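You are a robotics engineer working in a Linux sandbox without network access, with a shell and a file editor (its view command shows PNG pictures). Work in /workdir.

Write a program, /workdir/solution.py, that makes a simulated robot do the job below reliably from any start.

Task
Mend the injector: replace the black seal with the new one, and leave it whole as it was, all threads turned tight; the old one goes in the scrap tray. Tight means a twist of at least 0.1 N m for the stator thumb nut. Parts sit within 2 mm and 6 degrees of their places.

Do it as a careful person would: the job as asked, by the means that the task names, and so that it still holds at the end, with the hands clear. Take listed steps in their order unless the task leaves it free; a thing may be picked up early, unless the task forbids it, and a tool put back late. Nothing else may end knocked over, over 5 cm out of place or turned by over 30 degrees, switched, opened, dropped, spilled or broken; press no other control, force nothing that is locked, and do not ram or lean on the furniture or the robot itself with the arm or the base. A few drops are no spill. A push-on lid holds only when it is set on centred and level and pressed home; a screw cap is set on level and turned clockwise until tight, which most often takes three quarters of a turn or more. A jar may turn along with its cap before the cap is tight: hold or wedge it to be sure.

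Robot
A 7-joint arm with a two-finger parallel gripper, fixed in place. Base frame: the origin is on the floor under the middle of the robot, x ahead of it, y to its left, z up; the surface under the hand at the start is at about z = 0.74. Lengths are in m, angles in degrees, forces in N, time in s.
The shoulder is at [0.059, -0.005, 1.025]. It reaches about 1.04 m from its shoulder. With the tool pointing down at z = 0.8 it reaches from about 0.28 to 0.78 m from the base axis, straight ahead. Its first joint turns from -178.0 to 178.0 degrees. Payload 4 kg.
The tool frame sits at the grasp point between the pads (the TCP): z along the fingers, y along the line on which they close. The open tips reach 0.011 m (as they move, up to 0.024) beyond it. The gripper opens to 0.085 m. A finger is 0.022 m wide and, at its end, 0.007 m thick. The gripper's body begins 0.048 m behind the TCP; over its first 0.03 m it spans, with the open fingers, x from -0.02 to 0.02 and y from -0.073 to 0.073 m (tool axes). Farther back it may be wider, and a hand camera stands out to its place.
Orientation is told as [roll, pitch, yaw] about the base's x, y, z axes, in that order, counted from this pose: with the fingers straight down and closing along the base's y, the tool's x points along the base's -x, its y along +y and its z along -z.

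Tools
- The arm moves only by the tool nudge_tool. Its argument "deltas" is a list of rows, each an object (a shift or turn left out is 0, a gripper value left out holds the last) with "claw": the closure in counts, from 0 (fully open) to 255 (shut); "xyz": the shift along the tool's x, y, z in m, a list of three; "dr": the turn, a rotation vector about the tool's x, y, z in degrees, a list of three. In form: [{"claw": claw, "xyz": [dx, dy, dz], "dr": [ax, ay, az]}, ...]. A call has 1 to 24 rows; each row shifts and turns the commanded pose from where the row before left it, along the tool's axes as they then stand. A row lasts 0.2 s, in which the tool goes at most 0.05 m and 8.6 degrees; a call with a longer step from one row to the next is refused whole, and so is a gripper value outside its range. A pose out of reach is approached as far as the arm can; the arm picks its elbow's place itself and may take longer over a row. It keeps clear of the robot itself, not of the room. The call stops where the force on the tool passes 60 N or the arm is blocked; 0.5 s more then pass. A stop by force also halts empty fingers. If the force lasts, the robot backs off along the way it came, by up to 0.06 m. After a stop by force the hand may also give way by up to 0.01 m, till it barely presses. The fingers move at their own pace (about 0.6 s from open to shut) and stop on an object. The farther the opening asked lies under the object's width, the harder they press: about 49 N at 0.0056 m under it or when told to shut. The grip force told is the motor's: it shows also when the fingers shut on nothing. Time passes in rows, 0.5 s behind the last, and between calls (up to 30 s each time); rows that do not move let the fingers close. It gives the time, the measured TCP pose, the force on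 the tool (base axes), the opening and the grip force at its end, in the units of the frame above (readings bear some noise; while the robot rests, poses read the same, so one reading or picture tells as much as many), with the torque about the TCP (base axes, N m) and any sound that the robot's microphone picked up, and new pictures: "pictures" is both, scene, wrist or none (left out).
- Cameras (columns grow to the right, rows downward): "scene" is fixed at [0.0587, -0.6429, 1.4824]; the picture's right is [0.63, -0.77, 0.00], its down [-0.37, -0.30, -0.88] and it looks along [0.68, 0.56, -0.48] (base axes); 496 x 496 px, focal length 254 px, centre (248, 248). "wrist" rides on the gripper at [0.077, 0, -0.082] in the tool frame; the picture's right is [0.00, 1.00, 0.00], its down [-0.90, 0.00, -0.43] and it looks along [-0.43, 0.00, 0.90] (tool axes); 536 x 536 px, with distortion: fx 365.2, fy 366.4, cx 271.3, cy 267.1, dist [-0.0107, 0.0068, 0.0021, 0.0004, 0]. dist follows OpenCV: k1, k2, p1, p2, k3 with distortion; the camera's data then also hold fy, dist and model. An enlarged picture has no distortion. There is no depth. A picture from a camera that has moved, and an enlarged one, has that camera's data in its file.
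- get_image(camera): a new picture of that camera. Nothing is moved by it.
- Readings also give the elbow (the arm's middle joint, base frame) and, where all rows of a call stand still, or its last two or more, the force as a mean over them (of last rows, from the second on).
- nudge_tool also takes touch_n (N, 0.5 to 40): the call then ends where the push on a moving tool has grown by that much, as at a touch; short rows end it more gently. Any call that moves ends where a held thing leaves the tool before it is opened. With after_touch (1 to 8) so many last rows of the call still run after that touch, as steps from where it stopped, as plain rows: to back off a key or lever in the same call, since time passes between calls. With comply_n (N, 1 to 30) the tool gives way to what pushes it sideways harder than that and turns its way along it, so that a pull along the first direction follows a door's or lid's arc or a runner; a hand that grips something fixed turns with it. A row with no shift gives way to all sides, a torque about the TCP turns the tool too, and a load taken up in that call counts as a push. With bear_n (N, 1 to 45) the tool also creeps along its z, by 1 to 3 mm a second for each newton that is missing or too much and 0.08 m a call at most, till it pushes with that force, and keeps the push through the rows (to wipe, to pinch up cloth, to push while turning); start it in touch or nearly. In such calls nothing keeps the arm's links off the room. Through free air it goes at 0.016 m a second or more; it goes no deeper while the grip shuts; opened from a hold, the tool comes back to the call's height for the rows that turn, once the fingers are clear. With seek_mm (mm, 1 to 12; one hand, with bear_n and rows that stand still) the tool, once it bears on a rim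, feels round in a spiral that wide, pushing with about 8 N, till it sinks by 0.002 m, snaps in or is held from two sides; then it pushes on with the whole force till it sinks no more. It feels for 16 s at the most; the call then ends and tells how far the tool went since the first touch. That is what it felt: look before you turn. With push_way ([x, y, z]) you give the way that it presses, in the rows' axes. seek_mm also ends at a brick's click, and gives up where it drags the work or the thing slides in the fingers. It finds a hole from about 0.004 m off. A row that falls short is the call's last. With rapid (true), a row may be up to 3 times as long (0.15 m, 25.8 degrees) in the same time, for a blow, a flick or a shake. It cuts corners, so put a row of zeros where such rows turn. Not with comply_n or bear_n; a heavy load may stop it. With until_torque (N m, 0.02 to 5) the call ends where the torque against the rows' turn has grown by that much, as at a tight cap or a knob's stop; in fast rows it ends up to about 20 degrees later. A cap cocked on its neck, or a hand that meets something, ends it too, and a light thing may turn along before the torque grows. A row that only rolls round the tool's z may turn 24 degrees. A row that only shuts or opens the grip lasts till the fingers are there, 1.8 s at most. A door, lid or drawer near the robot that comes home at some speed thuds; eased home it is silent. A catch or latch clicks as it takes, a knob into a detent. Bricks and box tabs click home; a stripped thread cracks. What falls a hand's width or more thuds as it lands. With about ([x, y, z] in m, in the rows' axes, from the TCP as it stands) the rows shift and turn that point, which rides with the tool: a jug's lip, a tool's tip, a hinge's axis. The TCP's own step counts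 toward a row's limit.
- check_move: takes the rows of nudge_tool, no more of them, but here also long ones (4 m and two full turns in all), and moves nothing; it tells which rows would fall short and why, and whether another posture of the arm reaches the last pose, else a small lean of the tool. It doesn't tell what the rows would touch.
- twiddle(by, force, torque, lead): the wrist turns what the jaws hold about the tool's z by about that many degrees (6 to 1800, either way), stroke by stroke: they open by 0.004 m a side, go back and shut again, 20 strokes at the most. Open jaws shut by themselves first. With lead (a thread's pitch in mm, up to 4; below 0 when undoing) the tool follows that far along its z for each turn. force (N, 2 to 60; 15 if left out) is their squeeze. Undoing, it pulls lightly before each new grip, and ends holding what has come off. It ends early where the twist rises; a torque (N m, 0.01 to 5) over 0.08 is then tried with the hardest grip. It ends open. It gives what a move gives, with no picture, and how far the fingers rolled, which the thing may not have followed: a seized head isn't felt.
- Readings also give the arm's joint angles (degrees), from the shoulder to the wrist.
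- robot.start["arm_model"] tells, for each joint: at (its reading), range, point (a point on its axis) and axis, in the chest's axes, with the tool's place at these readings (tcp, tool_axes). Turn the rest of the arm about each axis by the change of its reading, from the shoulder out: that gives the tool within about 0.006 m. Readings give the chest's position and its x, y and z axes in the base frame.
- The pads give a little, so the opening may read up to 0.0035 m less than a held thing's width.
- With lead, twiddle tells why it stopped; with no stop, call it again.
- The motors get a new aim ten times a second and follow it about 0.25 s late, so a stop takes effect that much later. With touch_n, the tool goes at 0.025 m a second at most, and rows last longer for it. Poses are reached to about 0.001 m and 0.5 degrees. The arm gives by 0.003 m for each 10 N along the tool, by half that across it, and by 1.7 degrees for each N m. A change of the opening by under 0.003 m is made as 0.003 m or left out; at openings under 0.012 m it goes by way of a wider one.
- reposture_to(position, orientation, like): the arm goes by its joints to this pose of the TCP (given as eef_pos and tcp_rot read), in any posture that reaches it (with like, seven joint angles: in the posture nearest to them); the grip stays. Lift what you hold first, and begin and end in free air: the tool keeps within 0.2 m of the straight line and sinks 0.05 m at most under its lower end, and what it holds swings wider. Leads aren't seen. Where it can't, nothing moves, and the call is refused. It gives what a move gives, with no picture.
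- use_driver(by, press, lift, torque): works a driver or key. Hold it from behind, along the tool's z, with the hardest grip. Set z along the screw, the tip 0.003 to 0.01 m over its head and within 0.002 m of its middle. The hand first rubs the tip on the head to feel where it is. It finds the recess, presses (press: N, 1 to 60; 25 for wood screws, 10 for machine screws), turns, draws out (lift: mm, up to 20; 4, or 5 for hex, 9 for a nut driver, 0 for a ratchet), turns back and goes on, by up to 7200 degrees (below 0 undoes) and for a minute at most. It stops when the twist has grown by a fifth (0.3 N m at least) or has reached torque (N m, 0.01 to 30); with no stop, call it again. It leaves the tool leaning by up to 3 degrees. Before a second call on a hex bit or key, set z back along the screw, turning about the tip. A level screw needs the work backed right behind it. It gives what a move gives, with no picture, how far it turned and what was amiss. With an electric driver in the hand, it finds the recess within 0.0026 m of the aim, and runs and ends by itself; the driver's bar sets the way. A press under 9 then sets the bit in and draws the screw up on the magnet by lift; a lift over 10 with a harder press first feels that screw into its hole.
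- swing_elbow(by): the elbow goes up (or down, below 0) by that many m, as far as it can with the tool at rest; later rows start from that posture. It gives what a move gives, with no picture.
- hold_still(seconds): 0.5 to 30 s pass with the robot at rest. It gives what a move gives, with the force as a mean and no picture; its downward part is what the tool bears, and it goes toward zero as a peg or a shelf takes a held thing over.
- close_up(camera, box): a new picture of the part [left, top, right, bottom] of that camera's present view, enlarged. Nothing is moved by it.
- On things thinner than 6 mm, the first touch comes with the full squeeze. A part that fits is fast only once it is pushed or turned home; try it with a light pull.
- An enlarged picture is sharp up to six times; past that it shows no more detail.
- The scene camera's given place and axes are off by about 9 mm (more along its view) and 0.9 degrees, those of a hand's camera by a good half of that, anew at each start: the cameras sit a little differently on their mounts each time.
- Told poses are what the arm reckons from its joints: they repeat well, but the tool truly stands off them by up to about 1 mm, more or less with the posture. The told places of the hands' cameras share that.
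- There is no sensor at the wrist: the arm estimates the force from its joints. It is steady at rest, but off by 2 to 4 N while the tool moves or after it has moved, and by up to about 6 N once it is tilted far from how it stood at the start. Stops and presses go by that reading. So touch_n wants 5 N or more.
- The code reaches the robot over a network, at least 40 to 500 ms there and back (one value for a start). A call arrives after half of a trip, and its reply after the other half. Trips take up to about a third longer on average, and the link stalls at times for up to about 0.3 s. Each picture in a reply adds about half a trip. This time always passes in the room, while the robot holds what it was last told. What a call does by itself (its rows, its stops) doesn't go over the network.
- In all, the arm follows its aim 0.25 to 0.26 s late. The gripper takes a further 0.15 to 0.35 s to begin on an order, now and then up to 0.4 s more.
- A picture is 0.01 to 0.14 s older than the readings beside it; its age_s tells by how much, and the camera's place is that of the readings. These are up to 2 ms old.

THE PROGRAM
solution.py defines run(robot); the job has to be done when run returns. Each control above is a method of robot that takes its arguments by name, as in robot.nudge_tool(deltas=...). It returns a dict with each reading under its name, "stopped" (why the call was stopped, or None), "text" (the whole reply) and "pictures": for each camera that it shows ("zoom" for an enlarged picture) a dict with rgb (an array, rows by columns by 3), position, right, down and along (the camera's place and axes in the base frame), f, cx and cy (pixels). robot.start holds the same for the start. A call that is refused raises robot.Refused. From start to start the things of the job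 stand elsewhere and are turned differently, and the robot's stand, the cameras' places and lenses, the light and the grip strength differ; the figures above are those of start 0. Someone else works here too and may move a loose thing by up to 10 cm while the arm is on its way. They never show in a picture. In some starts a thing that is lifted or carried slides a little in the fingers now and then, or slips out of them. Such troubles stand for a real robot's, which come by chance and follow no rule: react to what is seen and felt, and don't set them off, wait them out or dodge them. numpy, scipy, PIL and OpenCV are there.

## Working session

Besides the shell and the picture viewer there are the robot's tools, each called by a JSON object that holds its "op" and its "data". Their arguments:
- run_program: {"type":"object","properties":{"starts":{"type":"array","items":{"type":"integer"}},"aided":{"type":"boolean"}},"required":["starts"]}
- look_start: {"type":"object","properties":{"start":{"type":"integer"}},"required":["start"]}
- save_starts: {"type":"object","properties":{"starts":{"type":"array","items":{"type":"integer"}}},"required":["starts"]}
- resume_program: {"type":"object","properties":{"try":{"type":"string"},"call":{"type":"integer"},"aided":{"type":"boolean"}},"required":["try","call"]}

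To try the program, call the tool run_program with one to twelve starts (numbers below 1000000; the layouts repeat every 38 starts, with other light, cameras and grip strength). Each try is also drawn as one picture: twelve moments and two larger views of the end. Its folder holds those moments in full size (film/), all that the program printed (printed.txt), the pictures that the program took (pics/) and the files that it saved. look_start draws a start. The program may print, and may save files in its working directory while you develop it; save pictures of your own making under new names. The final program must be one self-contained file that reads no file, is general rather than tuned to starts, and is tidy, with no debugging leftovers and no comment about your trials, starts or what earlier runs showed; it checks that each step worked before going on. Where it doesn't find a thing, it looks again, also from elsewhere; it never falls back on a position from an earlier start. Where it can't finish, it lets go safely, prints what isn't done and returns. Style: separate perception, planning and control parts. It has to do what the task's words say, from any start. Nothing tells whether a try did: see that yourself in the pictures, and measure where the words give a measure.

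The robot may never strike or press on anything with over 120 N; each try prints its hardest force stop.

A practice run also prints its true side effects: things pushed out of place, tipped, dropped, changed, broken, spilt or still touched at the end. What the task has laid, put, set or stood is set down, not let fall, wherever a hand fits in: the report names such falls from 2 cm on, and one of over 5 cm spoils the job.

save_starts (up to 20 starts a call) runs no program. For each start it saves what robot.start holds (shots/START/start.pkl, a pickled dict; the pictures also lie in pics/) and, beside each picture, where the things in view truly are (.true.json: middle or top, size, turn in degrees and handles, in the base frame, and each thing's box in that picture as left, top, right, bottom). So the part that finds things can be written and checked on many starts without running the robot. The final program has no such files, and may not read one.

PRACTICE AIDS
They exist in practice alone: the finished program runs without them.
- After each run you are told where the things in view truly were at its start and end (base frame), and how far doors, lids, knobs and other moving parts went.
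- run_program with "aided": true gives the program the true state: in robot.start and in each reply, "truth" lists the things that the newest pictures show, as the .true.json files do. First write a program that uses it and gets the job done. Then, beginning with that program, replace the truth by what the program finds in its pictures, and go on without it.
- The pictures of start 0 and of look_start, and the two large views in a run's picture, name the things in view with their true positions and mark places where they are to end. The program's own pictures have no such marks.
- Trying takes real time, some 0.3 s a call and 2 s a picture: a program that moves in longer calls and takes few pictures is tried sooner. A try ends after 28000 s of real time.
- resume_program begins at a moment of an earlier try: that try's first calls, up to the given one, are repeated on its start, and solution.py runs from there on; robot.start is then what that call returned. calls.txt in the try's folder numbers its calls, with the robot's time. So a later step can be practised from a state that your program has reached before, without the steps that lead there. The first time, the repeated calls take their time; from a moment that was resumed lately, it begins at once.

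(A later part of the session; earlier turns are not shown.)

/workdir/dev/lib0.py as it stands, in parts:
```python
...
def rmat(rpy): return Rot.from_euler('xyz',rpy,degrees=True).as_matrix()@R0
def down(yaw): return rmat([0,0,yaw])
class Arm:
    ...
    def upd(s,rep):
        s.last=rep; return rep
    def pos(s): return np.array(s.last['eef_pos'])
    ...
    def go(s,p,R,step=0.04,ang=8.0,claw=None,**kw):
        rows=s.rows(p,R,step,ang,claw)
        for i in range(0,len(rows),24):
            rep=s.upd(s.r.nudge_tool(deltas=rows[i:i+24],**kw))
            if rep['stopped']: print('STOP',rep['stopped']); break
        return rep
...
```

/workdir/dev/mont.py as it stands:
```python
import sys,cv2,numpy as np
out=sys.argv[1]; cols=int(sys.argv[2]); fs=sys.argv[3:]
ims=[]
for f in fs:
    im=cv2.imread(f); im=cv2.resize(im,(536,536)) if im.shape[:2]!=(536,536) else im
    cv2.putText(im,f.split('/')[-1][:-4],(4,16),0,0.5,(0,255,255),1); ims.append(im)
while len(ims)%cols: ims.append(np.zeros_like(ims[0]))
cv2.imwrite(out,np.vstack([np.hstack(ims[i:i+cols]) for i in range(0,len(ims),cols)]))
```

```bash
cd /workdir; r=runs/006_start0; cut -c1-260 $r/printed.txt; python3 dev/mont.py dev/a.png 4 $r/c?.png $(ls $r/pics/*wrist.png | tail -4 | head -2)
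```

```text
a 3.2 [0.6122, -0.109, 0.9589] [-0.1, 0.0, -50.5] F [0.4, -1.2, 0.6] T [0.18, 0.04, 0.15] gap 0.0851 0.1 j [19.3, 75.0, 114.3, 69.3, -83.2, 117.5, -175.5] None
zero 4.2 [0.6122, -0.1094, 0.9593] [0.0, 0.0, -50.5] F [0.7, -1.0, 1.0] T [0.12, 0.12, 0.09] gap 0.0851 0.2 j [19.2, 74.8, 114.1, 69.3, -83.2, 117.5, -175.5] None
zero 5.1 [0.6122, -0.1094, 0.9593] [0.0, 0.0, -50.5] F [0.6, -0.9, 1.1] T [0.11, 0.12, 0.08] gap 0.0851 0.1 j [19.2, 74.8, 114.1, 69.3, -83.2, 117.5, -175.5] None
[0.0003, 0, 0] 6.1 [0.6122, -0.1094, 0.9592] [0.0, 0.0, -50.5] F [0.6, -1.0, 1.0] T [0.11, 0.1, 0.1] gap 0.0851 0.1 j [19.2, 74.8, 114.1, 69.3, -83.2, 117.5, -175.5] None
[0.0003, 0, 0] 7.1 [0.6114, -0.1084, 0.9591] [0.0, 0.0, -50.5] F [-1.0, -1.4, 0.8] T [0.17, -0.19, 0.07] gap 0.0851 0.2 j [19.4, 74.8, 114.1, 69.5, -83.1, 117.5, -175.4] None
[0.0003, 0, 0] 8.0 [0.6114, -0.1085, 0.959] [0.0, 0.0, -50.5] F [-1.2, -1.4, 0.8] T [0.2, -0.21, 0.07] gap 0.0851 0.0 j [19.4, 74.8, 114.1, 69.5, -83.1, 117.5, -175.4] None
[0.0003, 0, 0] 9.0 [0.6114, -0.1085, 0.959] [0.0, 0.0, -50.5] F [-1.1, -1.4, 0.9] T [0.17, -0.19, 0.05] gap 0.0851 0.1 j [19.4, 74.8, 114.1, 69.5, -83.1, 117.5, -175.4] None
[-0.0003, 0, 0] 9.9 [0.6114, -0.1085, 0.959] [0.0, 0.0, -50.5] F [-1.1, -1.4, 0.7] T [0.2, -0.2, 0.05] gap 0.0851 0.0 j [19.4, 74.8, 114.1, 69.5, -83.1, 117.5, -175.4] None
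[-0.0003, 0, 0] 10.9 [0.6114, -0.1085, 0.959] [0.0, 0.0, -50.5] F [-1.1, -1.4, 0.7] T [0.17, -0.23, 0.05] gap 0.0851 0.0 j [19.4, 74.8, 114.1, 69.5, -83.1, 117.5, -175.4] None
[-0.0003, 0, 0] 11.8 [0.6114, -0.1085, 0.959] [0.0, 0.0, -50.5] F [-1.0, -1.4, 0.8] T [0.2, -0.19, 0.07] gap 0.0851 0.0 j [19.4, 74.8, 114.1, 69.5, -83.1, 117.5, -175.4] None
[-0.0003, 0, 0] 12.8 [0.6121, -0.1093, 0.9589] [0.0, 0.1, -50.5] F [-0.9, -2.0, 0.6] T [0.22, -0.12, 0.09] gap 0.0851 0.1 j [19.2, 74.8, 114.0, 69.3, -83.1, 117.5, -175.5] None
[0, 0.001, 0] 13.8 [0.6121, -0.1092, 0.959] [0.0, 0.0, -50.5] F [-1.0, -1.9, 0.6] T [0.22, -0.12, 0.09] gap 0.0851 0.1 j [19.2, 74.8, 114.1, 69.3, -83.1, 117.5, -175.5] None
[0, -0.001, 0] 14.7 [0.6121, -0.1092, 0.9589] [0.0, 0.0, -50.5] F [-0.9, -2.0, 0.6] T [0.22, -0.1, 0.1] gap 0.0851 0.1 j [19.2, 74.8, 114.1, 69.3, -83.1, 117.5, -175.5] None
[0, 0, 0.001] 15.6 [0.612, -0.1094, 0.958] [0.0, 0.0, -50.5] F [-2.2, -2.3, 2.3] T [0.3, -0.34, 0.17] gap 0.0851 0.1 j [19.3, 74.9, 114.0, 69.4, -83.2, 117.4, -175.5] None
[0, 0, -0.001] 16.5 [0.6121, -0.1095, 0.9591] [0.0, 0.0, -50.5] F [-2.2, -2.6, 1.7] T [0.33, -0.37, 0.13] gap 0.0851 0.0 j [19.2, 74.8, 114.0, 69.3, -83.1, 117.4, -175.5] None
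[0, 0, 0.01] 17.5 [0.612, -0.1095, 0.9488] [0.0, 0.1, -50.5] F [-0.1, -2.0, -0.1] T [0.26, 0.06, 0.15] gap 0.0851 0.0 j [19.8, 74.9, 112.1, 70.4, -82.1, 115.5, -175.1] None
[0, 0, -0.01] 18.4 [0.6117, -0.1099, 0.9587] [0.0, 0.0, -50.5] F [-0.6, -2.3, -0.7] T [0.34, -0.01, -0.12] gap 0.0851 0.1 j [19.4, 74.5, 113.5, 69.4, -82.5, 117.0, -175.5] None
hold 21.1 [0.6114, -0.1091, 0.9592] [0.0, 0.0, -50.5] F [-0.3, -1.8, -0.2] T [0.31, 0.05, -0.11] gap 0.0851 0.0 j [19.5, 74.5, 113.5, 69.5, -82.5, 117.0, -175.4] None
v 22.1 [0.6141, -0.1114, 0.9549] [0.0, 0.1, -50.0] F [0.2, -1.3, 0.2] T [0.16, 0.18, 0.06] gap 0.0851 0.0 j [18.9, 75.4, 114.2, 69.1, -83.8, 117.5, -175.1] None
v 23.7 [0.6168, -0.1088, 0.9054] [0.1, -0.1, -51.4] F [0.5, -1.2, 0.4] T [0.21, 0.05, 0.34] gap 0.0851 0.0 j [19.4, 82.5, 116.7, 73.9, -90.0, 117.6, -175.3] None
v 25.1 [0.6168, -0.1089, 0.9057] [0.2, -0.1, -51.4] F [0.5, -1.1, 0.5] T [0.18, 0.06, 0.35] gap 0.0851 0.0 j [19.4, 82.4, 116.6, 73.8, -90.0, 117.6, -175.2] None
v 26.5 [0.615, -0.1085, 0.9056] [0.2, -0.1, -51.9] F [-0.8, -0.4, 1.5] T [0.14, -0.13, 0.28] gap 0.0851 0.1 j [19.5, 82.4, 116.7, 74.2, -89.8, 117.6, -175.5] None
v 28.0 [0.615, -0.1086, 0.9056] [0.2, -0.1, -51.9] F [-0.8, -0.4, 1.7] T [0.13, -0.12, 0.27] gap 0.0851 0.1 j [19.5, 82.4, 116.7, 74.2, -89.8, 117.6, -175.5] None
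v 29.5 [0.6143, -0.1093, 0.9055] [0.2, -0.1, -52.0] F [-0.1, -1.1, 1.6] T [0.28, -0.03, 0.22] gap 0.0851 0.0 j [19.5, 82.4, 116.7, 74.4, -89.7, 117.6, -175.3] None
v 35.3 [0.5867, -0.0677, 0.9146] [0.1, 0.1, 127.9] F [0.4, -3.0, 0.8] T [0.42, -0.11, 0.09] gap 0.0851 0.0 j [29.2, 56.5, 79.5, 81.7, -55.2, 85.8, -4.1] None
v 37.0 [0.6185, -0.1066, 0.8948] [-0.2, 0.0, 128.2] F [0.3, -1.2, -0.5] T [0.11, 0.07, 0.03] gap 0.0851 0.1 j [21.2, 59.7, 75.6, 74.4, -57.1, 85.9, -3.8] None
v 38.9 [0.587, -0.067, 0.9954] [0.0, 0.3, 127.7] F [-1.1, -2.2, 0.3] T [0.24, -0.34, 0.05] gap 0.0851 0.0 j [28.5, 51.1, 82.4, 73.4, -50.7, 94.3, -8.4] None
v 42.5 [0.594, -0.1255, 0.8843] [-0.4, -0.2, -141.7] F [0.2, -2.1, 1.9] T [0.26, 0.03, 0.08] gap 0.0851 0.0 j [15.7, 50.8, 58.1, 79.1, -43.1, 74.0, 82.9] None
dict_keys(['stopped', 'text', '2.97 times; it has an f, cx and cy of its own', 'truth', 'pictures'])
claw 0 45.2 [0.6184, -0.1072, 0.9154] [0.0, 0.2, -142.4] F [-0.1, -1.1, 1.2] T [-0.03, -0.07, -0.01] gap 0.0851 0.0 j [16.7, 50.9, 59.7, 72.3, -43.2, 79.6, 77.7] None
claw 50 46.5 [0.6184, -0.1072, 0.9155] [0.0, 0.2, -142.4] F [-0.1, -1.0, 1.1] T [-0.03, -0.06, 0.01] gap 0.0684 0.2 j [16.7, 50.9, 59.7, 72.3, -43.2, 79.6, 77.7] None
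claw 100 47.8 [0.6184, -0.1072, 0.9155] [0.0, 0.2, -142.4] F [0.0, -1.0, 1.2] T [-0.03, -0.06, 0.0] gap 0.0525 0.0 j [16.7, 50.9, 59.7, 72.3, -43.2, 79.6, 77.7] None
claw 150 49.2 [0.6184, -0.1072, 0.9155] [0.0, 0.2, -142.4] F [-0.3, -1.0, 1.1] T [-0.05, -0.1, 0.01] gap 0.0352 0.0 j [16.7, 50.9, 59.7, 72.3, -43.2, 79.6, 77.7] None
claw 170 50.5 [0.6185, -0.1072, 0.9155] [0.0, 0.2, -142.4] F [-0.3, -1.0, 1.1] T [-0.04, -0.07, 0.0] gap 0.0285 0.1 j [16.7, 50.9, 59.7, 72.3, -43.2, 79.6, 77.7] None
claw 180 52.0 [0.6185, -0.1072, 0.9155] [0.0, 0.2, -142.4] F [-0.1, -0.9, 1.2] T [-0.04, -0.05, 0.02] gap 0.0252 0.0 j [16.7, 50.9, 59.7, 72.3, -43.2, 79.6, 77.7] None
claw 190 53.4 [0.6185, -0.1071, 0.9155] [0.0, 0.2, -142.4] F [-0.1, -0.9, 1.2] T [-0.06, -0.07, 0.01] gap 0.0211 0.0 j [16.7, 50.9, 59.7, 72.3, -43.2, 79.6, 77.7] None
claw 200 54.9 [0.6185, -0.1071, 0.9155] [0.0, 0.2, -142.4] F [-0.1, -0.9, 1.1] T [-0.03, -0.06, 0.0] gap 0.0185 0.0 j [16.7, 50.9, 59.7, 72.3, -43.2, 79.6, 77.7] None
claw 210 56.3 [0.6185, -0.1071, 0.9155] [0.0, 0.2, -142.4] F [-0.2, -0.9, 1.2] T [-0.06, -0.07, 0.02] gap 0.0152 0.1 j [16.7, 50.9, 59.7, 72.3, -43.2, 79.6, 77.7] None
claw 220 57.7 [0.6185, -0.1071, 0.9155] [0.0, 0.2, -142.4] F [-0.1, -0.9, 1.2] T [-0.06, -0.03, 0.0] gap 0.0111 0.1 j [16.7, 50.9, 59.7, 72.3, -43.2, 79.6, 77.7] None
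claw 230 59.4 [0.6185, -0.1071, 0.9155] [0.0, 0.2, -142.4] F [-0.2, -1.0, 1.1] T [-0.05, -0.08, 0.01] gap 0.007 0.0 j [16.7, 50.9, 59.7, 72.3, -43.2, 79.6, 77.7] None
claw 255 60.8 [0.6185, -0.1071, 0.9155] [0.0, 0.2, -142.4] F [-0.1, -1.0, 1.2] T [-0.05, -0.08, 0.04] gap 0.0 35.4 j [16.7, 50.9, 59.7, 72.3, -43.2, 79.6, 77.7] None
claw 150 62.3 [0.6185, -0.1071, 0.9155] [0.0, 0.2, -142.4] F [-0.1, -0.9, 1.2] T [-0.04, -0.05, 0.02] gap 0.0348 0.0 j [16.7, 50.9, 59.7, 72.3, -43.2, 79.6, 77.7] None
over 63.7 [0.6045, -0.0915, 0.8929] [0.4, 0.2, -142.0] F [-1.9, -1.3, -1.0] T [0.08, -0.24, 0.18] gap 0.0318 0.1 j [20.0, 50.3, 59.2, 78.9, -43.4, 74.3, 79.0] None
at 65.4 [0.6066, -0.093, 0.8595] [0.6, 0.1, -142.1] F [-0.5, -4.4, 12.3] T [0.01, -0.15, 0.25] gap 0.0329 1.9 j [19.6, 53.0, 58.0, 80.6, -45.6, 70.8, 80.4] None
t: 137.7
eef_pos: [0.6044, -0.091, 0.8638]
tcp_rot: [-0.5, -0.2, -141.9]
contact_force: [-0.8, -2.2, 2.3]
mean force: [-0.85, -2.21, 2.35]
wrist_torque: [0.23, -0.08, 0.09]
finger_gap: 0.0252
grasp_force: 0.1
joint angles: [-14.4, 43.1, -8.4, 78.0, 6.4, 59.9, 43.1]
elbow: [0.3361, -0.076, 1.333]
chest position: [-0.0, 0.0, 1.0248]
chest axes: [[1.0, 0.0, 0.0], [0.0, 1.0, 0.0], [0.0, 0.0, 1.0]]
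fingers rolled: -720.0
strokes: 6
[{'name': 'valve stand', 'centre': [0.618, -0.107, 0.791], 'size': [0.13, 0.1, 0.103], 'yaw': -52.0, 'tilt': 0, 'foot_top_z': [0.74, 0.843]}, {'name': 'stator ring', 'centre': [0.618, -0.107, 0.811], 'size': [0.055, 0.055, 0.018], 'yaw': -52.0, 'tilt': 0, 'foo
t: 209.6
eef_pos: [0.6047, -0.0907, 0.8651]
tcp_rot: [-0.8, -0.7, -141.5]
contact_force: [0.1, -4.5, -0.9]
mean force: [0.03, -4.49, -0.93]
wrist_torque: [0.68, 0.13, 0.03]
finger_gap: 0.0252
grasp_force: 0.1
joint angles: [-14.2, 43.4, -8.4, 77.1, 6.5, 61.0, 43.4]
elbow: [0.338, -0.076, 1.3309]
chest position: [-0.0, 0.0, 1.0248]
chest axes: [[1.0, 0.0, 0.0], [0.0, 1.0, 0.0], [0.0, 0.0, 1.0]]
fingers rolled: -720.0
strokes: 6
[{'name': 'valve stand', 'centre': [0.618, -0.107, 0.791], 'size': [0.13, 0.1, 0.103], 'yaw': -52.0, 'tilt': 0, 'foot_top_z': [0.74, 0.843]}, {'name': 'stator ring', 'centre': [0.618, -0.107, 0.811], 'size': [0.055, 0.055, 0.018], 'yaw': -52.0, 'tilt': 0, 'foo
t: 281.1
eef_pos: [0.6041, -0.0914, 0.8663]
tcp_rot: [-0.8, -0.8, -141.0]
contact_force: [-1.5, -1.8, 0.8]
mean force: [-1.57, -1.89, 0.82]
wrist_torque: [0.21, -0.15, 0.07]
finger_gap: 0.0252
grasp_force: 0.1
joint angles: [-14.2, 43.3, -8.4, 77.1, 6.6, 61.2, 43.7]
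elbow: [0.3381, -0.0759, 1.3319]
chest position: [-0.0, 0.0, 1.0248]
chest axes: [[1.0, 0.0, 0.0], [0.0, 1.0, 0.0], [0.0, 0.0, 1.0]]
fingers rolled: -720.0
strokes: 6
[{'name': 'valve stand', 'centre': [0.618, -0.107, 0.791], 'size': [0.13, 0.1, 0.103], 'yaw': -52.0, 'tilt': 0, 'foot_top_z': [0.74, 0.843]}, {'name': 'stator ring', 'centre': [0.618, -0.107, 0.811], 'size': [0.055, 0.055, 0.018], 'yaw': -52.0, 'tilt': 0, 'foo
```

View /workdir/dev/a.png

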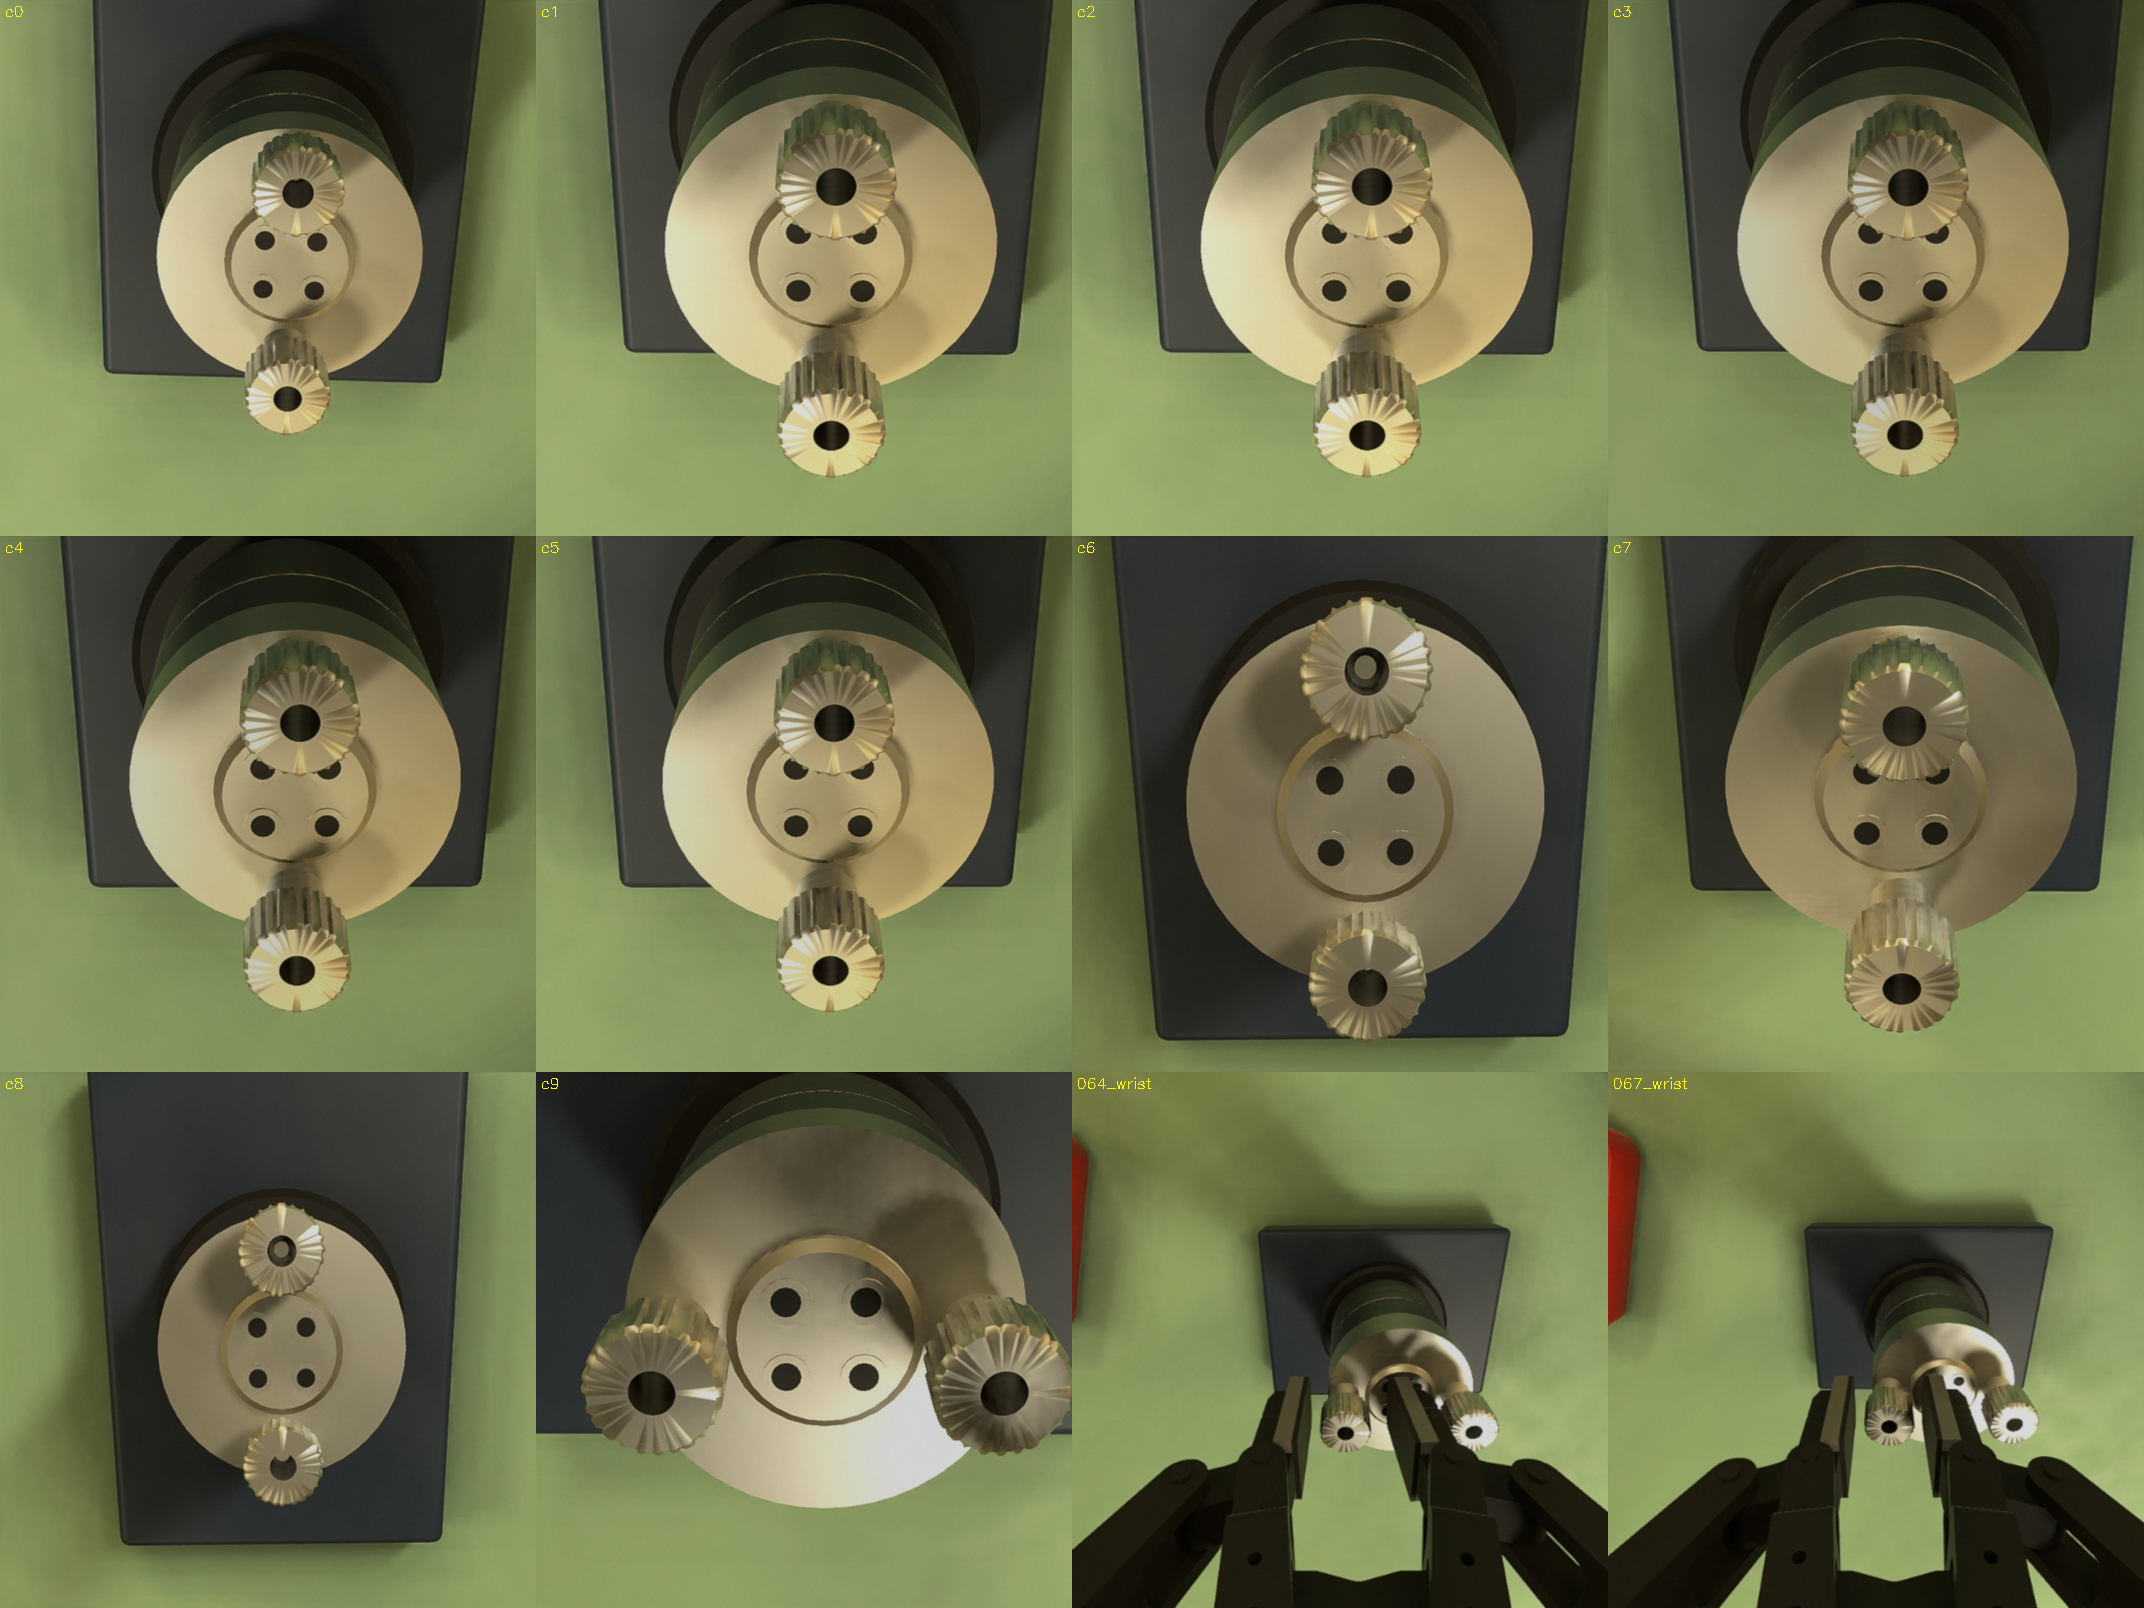

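```bash
cd /workdir; ls -l --time-style=full-iso runs/006_start0/ | head -30; ls -l --time-style=full-iso solution.py; cat runs/006_start0/calls.txt | tail; cat runs/006_start0/pics/067_wrist.json
```

```text
total 20812
-rw-r--r-- 1 agent agent 1728502 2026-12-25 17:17:24.139153002 +0000 c0.pkl
-rw-r--r-- 1 agent agent  303331 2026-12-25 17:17:24.131153002 +0000 c0.png
-rw-r--r-- 1 agent agent 1728505 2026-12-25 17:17:28.243153002 +0000 c1.pkl
-rw-r--r-- 1 agent agent  316878 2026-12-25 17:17:28.223153002 +0000 c1.png
-rw-r--r-- 1 agent agent 1728506 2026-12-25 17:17:31.763153002 +0000 c2.pkl
-rw-r--r-- 1 agent agent  318134 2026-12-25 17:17:31.755153002 +0000 c2.png
-rw-r--r-- 1 agent agent 1728507 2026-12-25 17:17:35.387153002 +0000 c3.pkl
-rw-r--r-- 1 agent agent  310663 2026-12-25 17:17:35.371153002 +0000 c3.png
-rw-r--r-- 1 agent agent 1728507 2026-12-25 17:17:38.751153002 +0000 c4.pkl
-rw-r--r-- 1 agent agent  311523 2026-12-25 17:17:38.739153002 +0000 c4.png
-rw-r--r-- 1 agent agent 1728508 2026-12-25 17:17:42.427153002 +0000 c5.pkl
-rw-r--r-- 1 agent agent  314662 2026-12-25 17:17:42.411153002 +0000 c5.png
-rw-r--r-- 1 agent agent 1728459 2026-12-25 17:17:51.019153002 +0000 c6.pkl
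-rw-r--r-- 1 agent agent  309120 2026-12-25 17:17:51.007153002 +0000 c6.png
-rw-r--r-- 1 agent agent 1728219 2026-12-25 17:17:54.707153002 +0000 c7.pkl
-rw-r--r-- 1 agent agent  306213 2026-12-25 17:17:54.691153002 +0000 c7.png
-rw-r--r-- 1 agent agent 1728460 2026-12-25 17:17:59.331153002 +0000 c8.pkl
-rw-r--r-- 1 agent agent  294059 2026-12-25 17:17:59.323153002 +0000 c8.png
-rw-r--r-- 1 agent agent 1728218 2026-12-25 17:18:06.080593712 +0000 c9.pkl
-rw-r--r-- 1 agent agent  301843 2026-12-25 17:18:06.075153002 +0000 c9.png
-rw-r--r-- 1 agent agent    1217 1970-01-01 00:00:00.000000000 +0000 calls.txt
drwxr-xr-x 2 agent agent    4096 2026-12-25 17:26:59.791153002 +0000 film
-rw-r--r-- 1 agent agent  888495 1970-01-01 00:00:00.000000000 +0000 film.png
drwxr-xr-x 2 agent agent    4096 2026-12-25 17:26:42.010064486 +0000 pics
-rw-r--r-- 1 agent agent   12326 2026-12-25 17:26:42.023153002 +0000 printed.txt
-rw-r--r-- 1 agent agent    3873 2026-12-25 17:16:55.759153002 +0000 solution.py
-rw-r--r-- 1 agent agent 3873 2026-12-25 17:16:16.731153002 +0000 solution.py
51 60.8 s nudge_tool
52 62.3 s nudge_tool
53 63.7 s nudge_tool
54 65.4 s nudge_tool
55 137.7 s twiddle
56 138.0 s get_image
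57 209.6 s twiddle
58 209.8 s get_image
59 281.1 s twiddle
60 281.4 s get_image
{"position": [0.6654, -0.043, 0.9452], "right": [0.6186, -0.7856, -0.0098], "down": [-0.7051, -0.5606, 0.4342], "along": [-0.3467, -0.2617, -0.9007], "f": 365.2, "cx": 271.3, "cy": 267.1, "fy": 366.4, "dist": [-0.0107, 0.0068, 0.0021, 0.0004, 0], "model": "radial", "age_s": 0.021}
```

View /workdir/runs/006_start0/film.png

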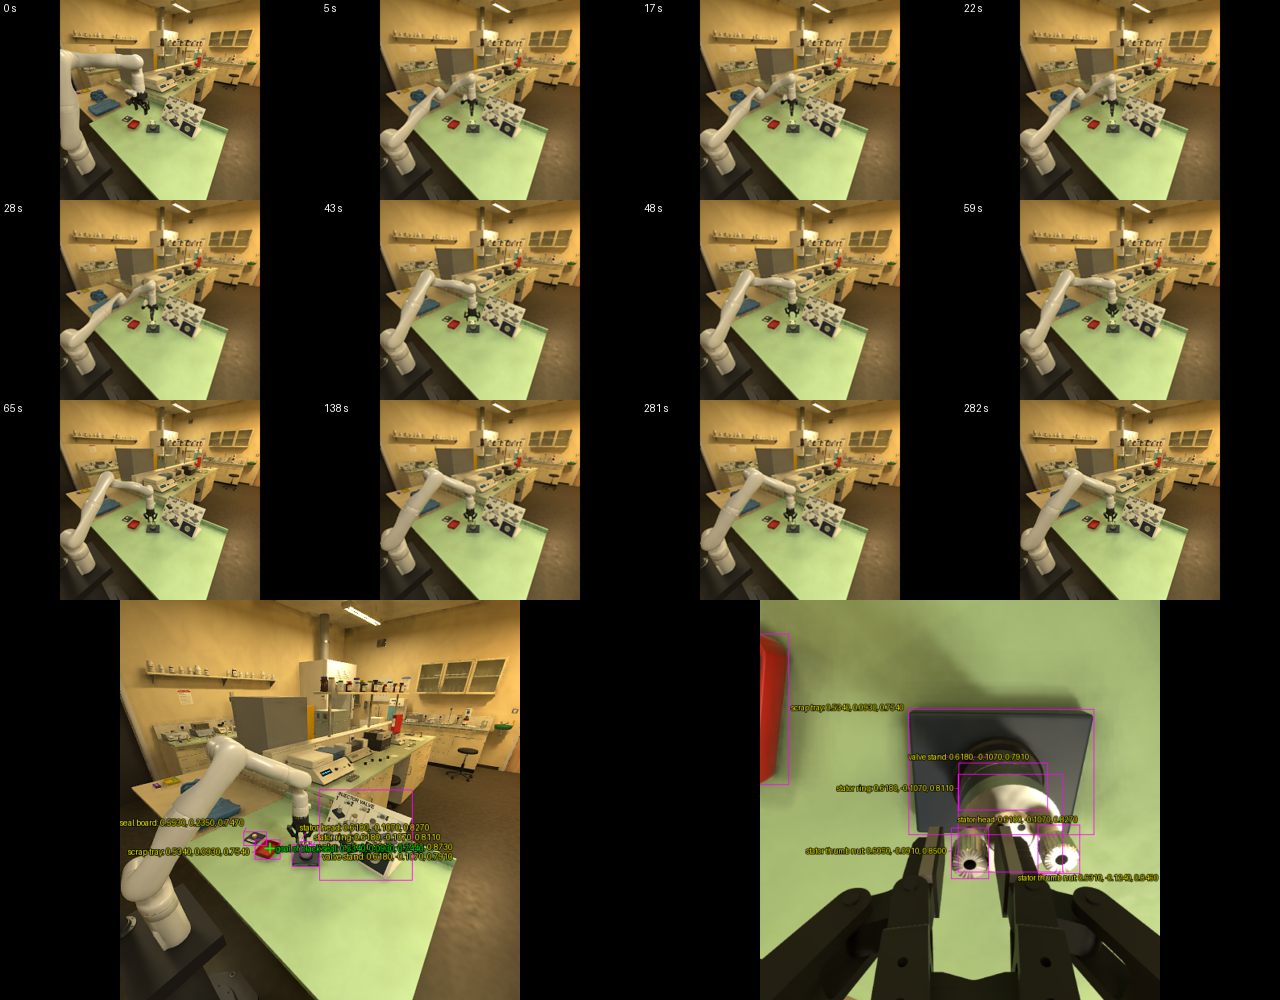

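```bash
cd /workdir; cat > dev/cal0.py <<'E'
import sys; sys.path.insert(0,'dev')
from lib0 import *
from scipy.optimize import least_squares
from scipy.ndimage import map_coordinates, gaussian_filter
pics=[pickle.load(open(f'runs/006_start0/c{k}.pkl','rb')) for k in range(10)]
for p in pics[:2]: print({k:v for k,v in p.items() if k in('position','right','down','along','f','cx','cy')}, p['w']['position'], p['rep0']['eef_pos'])
for p in pics:
    R=rmat(p['rep0']['tcp_rot']); C=np.c_[p['right'],p['down'],p['along']]
    print(np.round(R.T@(p['position']-p['rep0']['eef_pos']),4), np.round(Rot.from_matrix(R.T@C).as_euler('zyx',degrees=True),2))
def blobs(p):
    g=cv2.GaussianBlur(cv2.cvtColor(p['rgb'],cv2.COLOR_RGB2GRAY),(0,0),1)
    m=(g<70).astype(np.uint8); cs,_=cv2.findContours(m,cv2.RETR_LIST,cv2.CHAIN_APPROX_NONE); o=[]
    for c in cs:
        if len(c)>20:
            e=cv2.fitEllipse(c); A=cv2.contourArea(c)
            if 150<A<2500 and abs(A/(np.pi*e[1][0]*e[1][1]/4)-1)<0.04 and e[1][0]/e[1][1]>0.7: o.append(e)
    return o
def cam(p,d):
    C=np.c_[p['right'],p['down'],p['along']]
    return p['position']+C@d[:3], C@Rot.from_rotvec(d[3:]).as_matrix()
def proj(p,d,P):
    o,C=cam(p,d); q=(P-o)@C
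    return np.c_[p['cx']+p['f']*q[:,0]/q[:,2],p['cy']+p['f']*q[:,1]/q[:,2]]
def model(x):
    c=x[:3];yaw=x[3];a,s,h=x[4:7]
    L=np.array([[a,a,0],[a,-a,0],[-a,a,0],[-a,-a,0],[s,0,h],[-s,0,h]])
    return c+L@Rot.from_euler('z',yaw).as_matrix().T
x0=np.r_[0.618,-0.107,0.838,np.radians(-52),0.0053,0.021,0.019,np.zeros(6)]
obs=[]
from itertools import product
for k,p in enumerate(pics):
    b=blobs(p); u=proj(p,x0[7:],model(x0)); B=np.array([e[0] for e in b])
    best=max(((sum(np.exp(-np.min(np.linalg.norm(B[:,None]-(u+B[i]-u[j]),axis=2),axis=1)**2/200)),i,j) for i in range(len(B)) for j in range(6)))
    uu=u+B[best[1]]-u[best[2]]
    for e in b:
        dd=np.linalg.norm(uu-e[0],axis=1)
        if dd.min()<25: obs.append((k,dd.argmin(),np.array(e[0]),e[1]))
def res(x,pr=1):
    M=model(x)
    r=[(proj(pics[k],x[7:],M[j:j+1])[0]-uv) for k,j,uv,_ in obs]
    return np.r_[np.ravel(r),x[7:10]/0.005,x[10:]/0.01]
s=least_squares(res,x0,x_scale=1e-3,loss='soft_l1'); x=s.x
print(np.round(x[:3]*1000,2),np.degrees(x[3]),x[4:7]*1000,'cam',x[7:10]*1000,np.degrees(x[10:]))
r=res(x)[:-6].reshape(-1,2)
for (k,j,uv,ax),e in zip(obs,r):
    dist=(model(x)[j]-pics[k]['position'])@pics[k]['along']
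    print(k,j,np.round(e*dist/pics[k]['f']*1000,2),np.round(np.array(ax)*dist/pics[k]['f']*1000,2))
E
python3 dev/cal0.py
```

```text
{'position': array([ 0.5644, -0.0511,  1.037 ]), 'right': array([7.652e-01, 6.438e-01, 2.000e-04]), 'down': array([ 0.5815, -0.6913,  0.429 ]), 'along': array([ 0.2763, -0.3282, -0.9033]), 'f': 1084.6, 'cx': 242.1, 'cy': 354.9} [ 0.5643 -0.0513  1.0369] [0.6141, -0.1114, 0.9549]
{'position': array([ 0.5681, -0.0476,  0.987 ]), 'right': array([0.7812, 0.6243, 0.0028]), 'down': array([ 0.5624, -0.7058,  0.4307]), 'along': array([ 0.2709, -0.3349, -0.9024]), 'f': 1085.1, 'cx': 259.9, 'cy': 242.0} [ 0.5682 -0.0474  0.9868] [0.6168, -0.1088, 0.9054]
[ 0.0783  0.0007 -0.082 ] [ 8.992e+01 -2.550e+01 -5.000e-02]
[ 0.0781  0.0003 -0.0817] [ 8.997e+01 -2.541e+01 -8.000e-02]
[ 0.0781  0.0005 -0.0815] [ 8.997e+01 -2.542e+01  2.000e-02]
[ 0.0777  0.0004 -0.0817] [ 8.996e+01 -2.541e+01  1.000e-02]
[ 0.0777  0.0005 -0.0817] [ 8.997e+01 -2.541e+01  1.000e-02]
[ 0.078   0.0003 -0.0818] [ 8.988e+01 -2.542e+01 -2.000e-02]
[ 0.0755 -0.0005 -0.0815] [ 9.012e+01 -2.554e+01  6.000e-02]
[ 0.0755  0.0002 -0.0816] [ 8.997e+01 -2.540e+01  6.000e-02]
[ 0.0759  0.0002 -0.0815] [ 8.995e+01 -2.566e+01 -7.000e-02]
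[ 0.0778 -0.001  -0.0821] [ 9.010e+01 -2.546e+01  6.000e-02]
[ 617.68 -106.54  843.45] -52.48120185128295 [ 5.29022387 20.86465991 18.68145984] cam [ -1.11343558   5.71204606 -13.63876319] [ 0.41674145 -0.91971991  0.64417886]
0 4 [-0.12  0.3 ] [4.02 4.85]
0 0 [-0.14  0.29] [3.11 3.3 ]
0 1 [-0.15  0.36] [2.98 3.33]
0 2 [-0.13  0.3 ] [3.06 3.3 ]
0 3 [-0.15  0.31] [3.1  3.25]
0 5 [-0.12  0.32] [4.64 4.96]
1 4 [-0.08  0.04] [3.87 4.81]
1 0 [-0.09 -0.02] [2.9  3.37]
1 1 [-0.13 -0.  ] [2.9  3.33]
1 5 [-0.09 -0.05] [4.48 4.92]
2 4 [-0.07  0.01] [3.82 4.8 ]
2 0 [-0.08 -0.05] [2.94 3.36]
2 1 [-0.13 -0.03] [2.86 3.31]
2 5 [-0.09 -0.07] [4.48 4.92]
3 4 [ 0.06 -0.09] [3.91 4.83]
3 0 [ 0.07 -0.17] [3.05 3.46]
3 1 [ 0.02 -0.14] [2.97 3.4 ]
3 5 [ 0.06 -0.17] [4.54 4.98]
4 4 [ 0.08 -0.06] [3.91 4.82]
4 0 [ 0.07 -0.13] [3.02 3.42]
4 1 [ 0.01 -0.1 ] [2.95 3.4 ]
4 5 [ 0.06 -0.14] [4.51 4.97]
5 4 [0.14 0.03] [3.9  4.83]
5 0 [ 0.12 -0.02] [2.95 3.37]
5 1 [0.09 0.01] [2.92 3.34]
5 5 [ 0.12 -0.03] [4.5  4.93]
6 5 [-0.19 -0.  ] [4.75 5.1 ]
6 3 [-0.09  0.  ] [3.53 3.59]
6 2 [-0.13 -0.01] [3.53 3.58]
6 1 [-0.1  -0.03] [3.48 3.69]
6 0 [-0.11  0.01] [3.53 3.77]
6 4 [-0.    0.41] [2.57 2.8 ]
6 4 [-0.18  0.01] [4.81 5.25]
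7 5 [-0.02  0.21] [3.94 4.96]
7 3 [0.07 0.16] [3.13 3.59]
7 2 [0.02 0.11] [3.05 3.49]
7 4 [-0.04  0.15] [4.55 5.  ]
8 2 [ 0.11 -0.2 ] [3.42 3.59]
8 3 [ 0.14 -0.16] [3.46 3.59]
8 1 [ 0.16 -0.21] [3.44 3.66]
8 0 [ 0.16 -0.14] [3.5  3.76]
8 4 [0.24 0.08] [3.01 3.13]
8 4 [ 0.09 -0.14] [4.81 5.35]
9 5 [ 0.09 -0.02] [4.51 4.99]
9 1 [0.2  0.04] [3.03 3.28]
9 3 [0.17 0.03] [3.09 3.32]
9 2 [ 0.15 -0.02] [3.3  3.45]
```

```bash
cd /workdir; cat >> dev/cal0.py <<'E'
print('----- eef-based')
M=np.array([0.077,0,-0.082])
for p in pics:
    w=p['w']; R=rmat(p['rep0']['tcp_rot']); off=w['position']-(p['rep0']['eef_pos']+R@M); print(np.round(off*1000,2), np.round((p['position']-w['position'])*1000,2),p['rep0']['joint angles'])
    p['off']=off
for mode in (0,1):
    if mode:
        for p in pics: p['position']=p['position']-p['off']
    def res2(x): return np.r_[res(x),(x[2]-0.838)/1e-5]
    s=least_squares(res2,x0,x_scale=1e-3,loss='soft_l1'); x=s.x
    print(np.round(x[:3]*1000,2),np.degrees(x[3]),x[4:7]*1000,'cam',x[7:10]*1000,np.degrees(x[10:]),s.cost)
    r=res(x)[:-6].reshape(-1,2)
    print([np.round(np.median([e for (k,j,uv,ax),e in zip(obs,r) if k==kk],axis=0)*0.15,2).tolist() for kk in range(10)])
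E
python3 dev/cal0.py | sed -n '/-----/,$p'; python3 - <<'E'
import pickle,numpy as np,sys
sys.path.insert(0,'/workdir/dev')
from lib0 import *
for s in range(0,38,3):
    d=pickle.load(open(f'/workdir/shots/{s}/start.pkl','rb')); w=d['pictures']['wrist']; R=rmat(d['tcp_rot'])
    print(s,np.round(1000*(w['position']-d['eef_pos']-R@[0.077,0,-0.082]),1),w['f'],w['cx'],w['cy'],w.get('dist'),np.round(R.T@w['along'],3))
E
```

```text
----- eef-based
[-0.4   1.22 -0.13] [0.1 0.2 0.1] [18.9, 75.4, 114.2, 69.1, -83.8, 117.5, -175.1]
[-0.36  1.2  -0.47] [-0.1 -0.2  0.2] [19.4, 82.5, 116.7, 73.9, -90.0, 117.6, -175.3]
[-0.35  1.19 -0.36] [ 0.   0.  -0.1] [19.4, 82.4, 116.6, 73.8, -90.0, 117.6, -175.2]
[-0.07  0.87 -0.16] [ 0.  -0.1 -0.1] [19.5, 82.4, 116.7, 74.2, -89.8, 117.6, -175.5]
[-0.07  0.87 -0.26] [0. 0. 0.] [19.5, 82.4, 116.7, 74.2, -89.8, 117.6, -175.5]
[-0.38  0.89 -0.16] [0.  0.1 0. ] [19.5, 82.4, 116.7, 74.4, -89.7, 117.6, -175.3]
[-0.32  1.26 -0.33] [-0.2  0.2 -0.2] [29.2, 56.5, 79.5, 81.7, -55.2, 85.8, -4.1]
[-0.59  1.19 -0.3 ] [-0.5 -0.1 -0.1] [21.2, 59.7, 75.6, 74.4, -57.1, 85.9, -3.8]
[-0.42  1.18 -0.5 ] [-0.4 -0.4  0. ] [28.5, 51.1, 82.4, 73.4, -50.7, 94.3, -8.4]
[-0.21  0.95 -0.33] [0.2 0.3 0.4] [15.7, 50.8, 58.1, 79.1, -43.1, 74.0, 82.9]
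[ 617.69 -106.53  838.  ] -52.45889151042742 [ 5.28930483 20.86581102 18.66525107] cam [-1.13011337  3.31049567 -8.68492703] [ 0.40049999 -0.91347888  0.62595597] 31.93593983098416
[[-0.1, 0.24], [-0.1, -0.01], [-0.1, -0.04], [0.06, -0.15], [0.06, -0.11], [0.13, -0.0], [-0.13, 0.01], [0.01, 0.2], [0.11, -0.13], [0.24, -0.01]]
[ 618.07 -107.63  838.  ] -52.25496823588144 [ 5.29994353 20.95637364 18.60941163] cam [-1.40076535  3.16608803 -8.79854164] [ 0.34553628 -0.81088622  0.47536159] 47.499223255070135
[[-0.1, 0.1], [-0.09, -0.27], [-0.08, -0.25], [0.1, 0.07], [0.09, 0.06], [-0.07, 0.05], [-0.18, 0.06], [0.08, 0.2], [0.14, -0.15], [0.55, -0.16]]
0 [ 0.1  1.3 -0.2] 365.2 271.3 267.1 [-0.0107  0.0068  0.0021  0.0004  0.    ] [-0.429  0.     0.903]
3 [-0.2  1.2 -0.4] 365.2 271.3 267.1 [-0.0107  0.0068  0.0021  0.0004  0.    ] [-0.43  -0.001  0.903]
6 [-0.6 -1.2  0.1] 365.2 271.3 267.1 [-0.0107  0.0068  0.0021  0.0004  0.    ] [-0.43  -0.     0.903]
9 [-0.4 -0.6  0.2] 365.2 271.3 267.1 [-0.0107  0.0068  0.0021  0.0004  0.    ] [-0.43  -0.001  0.903]
12 [-0.8 -0.5  0. ] 365.2 271.3 267.1 [-0.0107  0.0068  0.0021  0.0004  0.    ] [-0.43   0.     0.903]
15 [ 0.3 -1.3 -0.1] 365.2 271.3 267.1 [-0.0107  0.0068  0.0021  0.0004  0.    ] [-0.43  -0.001  0.903]
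18 [ 0.5  1.  -0.1] 365.2 271.3 267.1 [-0.0107  0.0068  0.0021  0.0004  0.    ] [-0.431  0.001  0.903]
21 [-0.5 -0.8 -0.1] 365.2 271.3 267.1 [-0.0107  0.0068  0.0021  0.0004  0.    ] [-0.431  0.001  0.902]
24 [ 0.9  1.1 -0.3] 365.2 271.3 267.1 [-0.0107  0.0068  0.0021  0.0004  0.    ] [-0.429 -0.     0.903]
27 [ 1.1 -0.4 -0.2] 365.2 271.3 267.1 [-0.0107  0.0068  0.0021  0.0004  0.    ] [-0.429  0.     0.903]
30 [-0.7  0.2 -0.3] 365.2 271.3 267.1 [-0.0107  0.0068  0.0021  0.0004  0.    ] [-0.432  0.002  0.902]
33 [ 1.   0.6 -0.2] 365.2 271.3 267.1 [-0.0107  0.0068  0.0021  0.0004  0.    ] [-0.43   0.002  0.903]
36 [ 0.7 -1.6 -0.3] 365.2 271.3 267.1 [-0.0107  0.0068  0.0021  0.0004  0.    ] [-0.431 -0.001  0.902]
```

```bash
cd /workdir; cat dev/lib0.py > solution.py; cat >> solution.py <<'E'
import time
def show(tag,rep):
    print(tag,rep['t'],rep['eef_pos'],rep['tcp_rot'],'F',rep['contact_force'],'T',rep['wrist_torque'],'gap',rep['finger_gap'],rep['grasp_force'],'j',rep['joint angles'],rep['stopped'],'real %.1f'%(time.time()%10000))
def run(robot):
    a=Arm(robot)
    V=np.array([0.6181,-0.1076,0.835])
    R=down(-232+90)
    show('rp',a.upd(robot.reposture_to(position=[0.55,-0.1,1.05],orientation=[0,0,-142.3],like=[-10,30,0,80,0,70,40])))
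    P=V+[0,0,0.10]; R=down(-142.3)
    show('a',a.go(P,R))
    rng=np.random.default_rng(0)
    def err(tag): print('   ',tag,np.round((a.pos()-P)*1000,1),a.last['tcp_rot'],a.last['t'])
    def mv(ds): a.upd(robot.nudge_tool(deltas=[{'xyz':(R.T@d).tolist()} for d in ds]))
    for i in range(5):
        d=np.r_[rng.uniform(-0.006,0.006,2),0]; P=P+d
        mv([d]); err('plain')
        mv([np.zeros(3)]*5); err('wait')
        amp=np.array([3,2.4,1.9,1.4,1.0,0.7,0.4,0.2,0])*1e-3; ph=np.arange(9)*2.1
        pts=np.c_[amp*np.cos(ph),amp*np.sin(ph),0*amp]
        mv(np.diff(np.vstack([[0,0,0],pts]),axis=0)); err('dither')
        mv([np.array([0,0,0.008]),np.array([0,0,-0.004]),np.array([0,0,-0.004])]); err('updown')
    P=V+[0,0,0.10]; a.go(P,R)
    for i in range(3):
        P=V+np.r_[rng.uniform(-0.006,0.006,2),0.1]
        for k in range(5):
            mv([P-a.pos()]); err('iter')
    N=V+0.021*np.array([-np.cos(np.radians(52.3)),np.sin(np.radians(52.3)),0]); N[2]=0.868
    j=a.last['joint angles'][6]
    R=down(-142.3-j-150)
    P=N+[0,0,0.03]
    a.go(P,down(-142.3-j-60),claw=180)
    show('over',a.go(P,R))
    a.go(P,R)
    show('at',a.go(N,R,step=0.01,pictures='wrist'))
    show('at',a.go(N,R))
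    for i in range(3):
        show('close',a.upd(robot.nudge_tool(deltas=[{'claw':255}])))
        show('turn',a.upd(robot.nudge_tool(deltas=[{'dr':[0,0,-23.9]}]*13)))
        show('pull',a.upd(robot.nudge_tool(deltas=[{'xyz':[0,0,-0.003]}])))
        show('open',a.upd(robot.nudge_tool(deltas=[{'xyz':[0,0,0.0025]},{'claw':185}])))
        show('back',a.upd(robot.nudge_tool(deltas=[{'dr':[0,0,23.9]}]*13)))
    show('close',a.upd(robot.nudge_tool(deltas=[{'claw':210}])))
    try:
        show('turn rapid',a.upd(robot.nudge_tool(deltas=[{'dr':[0,0,-62]}]*5,rapid=True)))
    except robot.Refused as e:
        print(e); show('turn rapid',a.upd(robot.nudge_tool(deltas=[{'dr':[0,0,-25.7]}]*12,rapid=True)))
    print(robot.get_image(camera='wrist').get('truth'))
E
```

```text
(no output)
```

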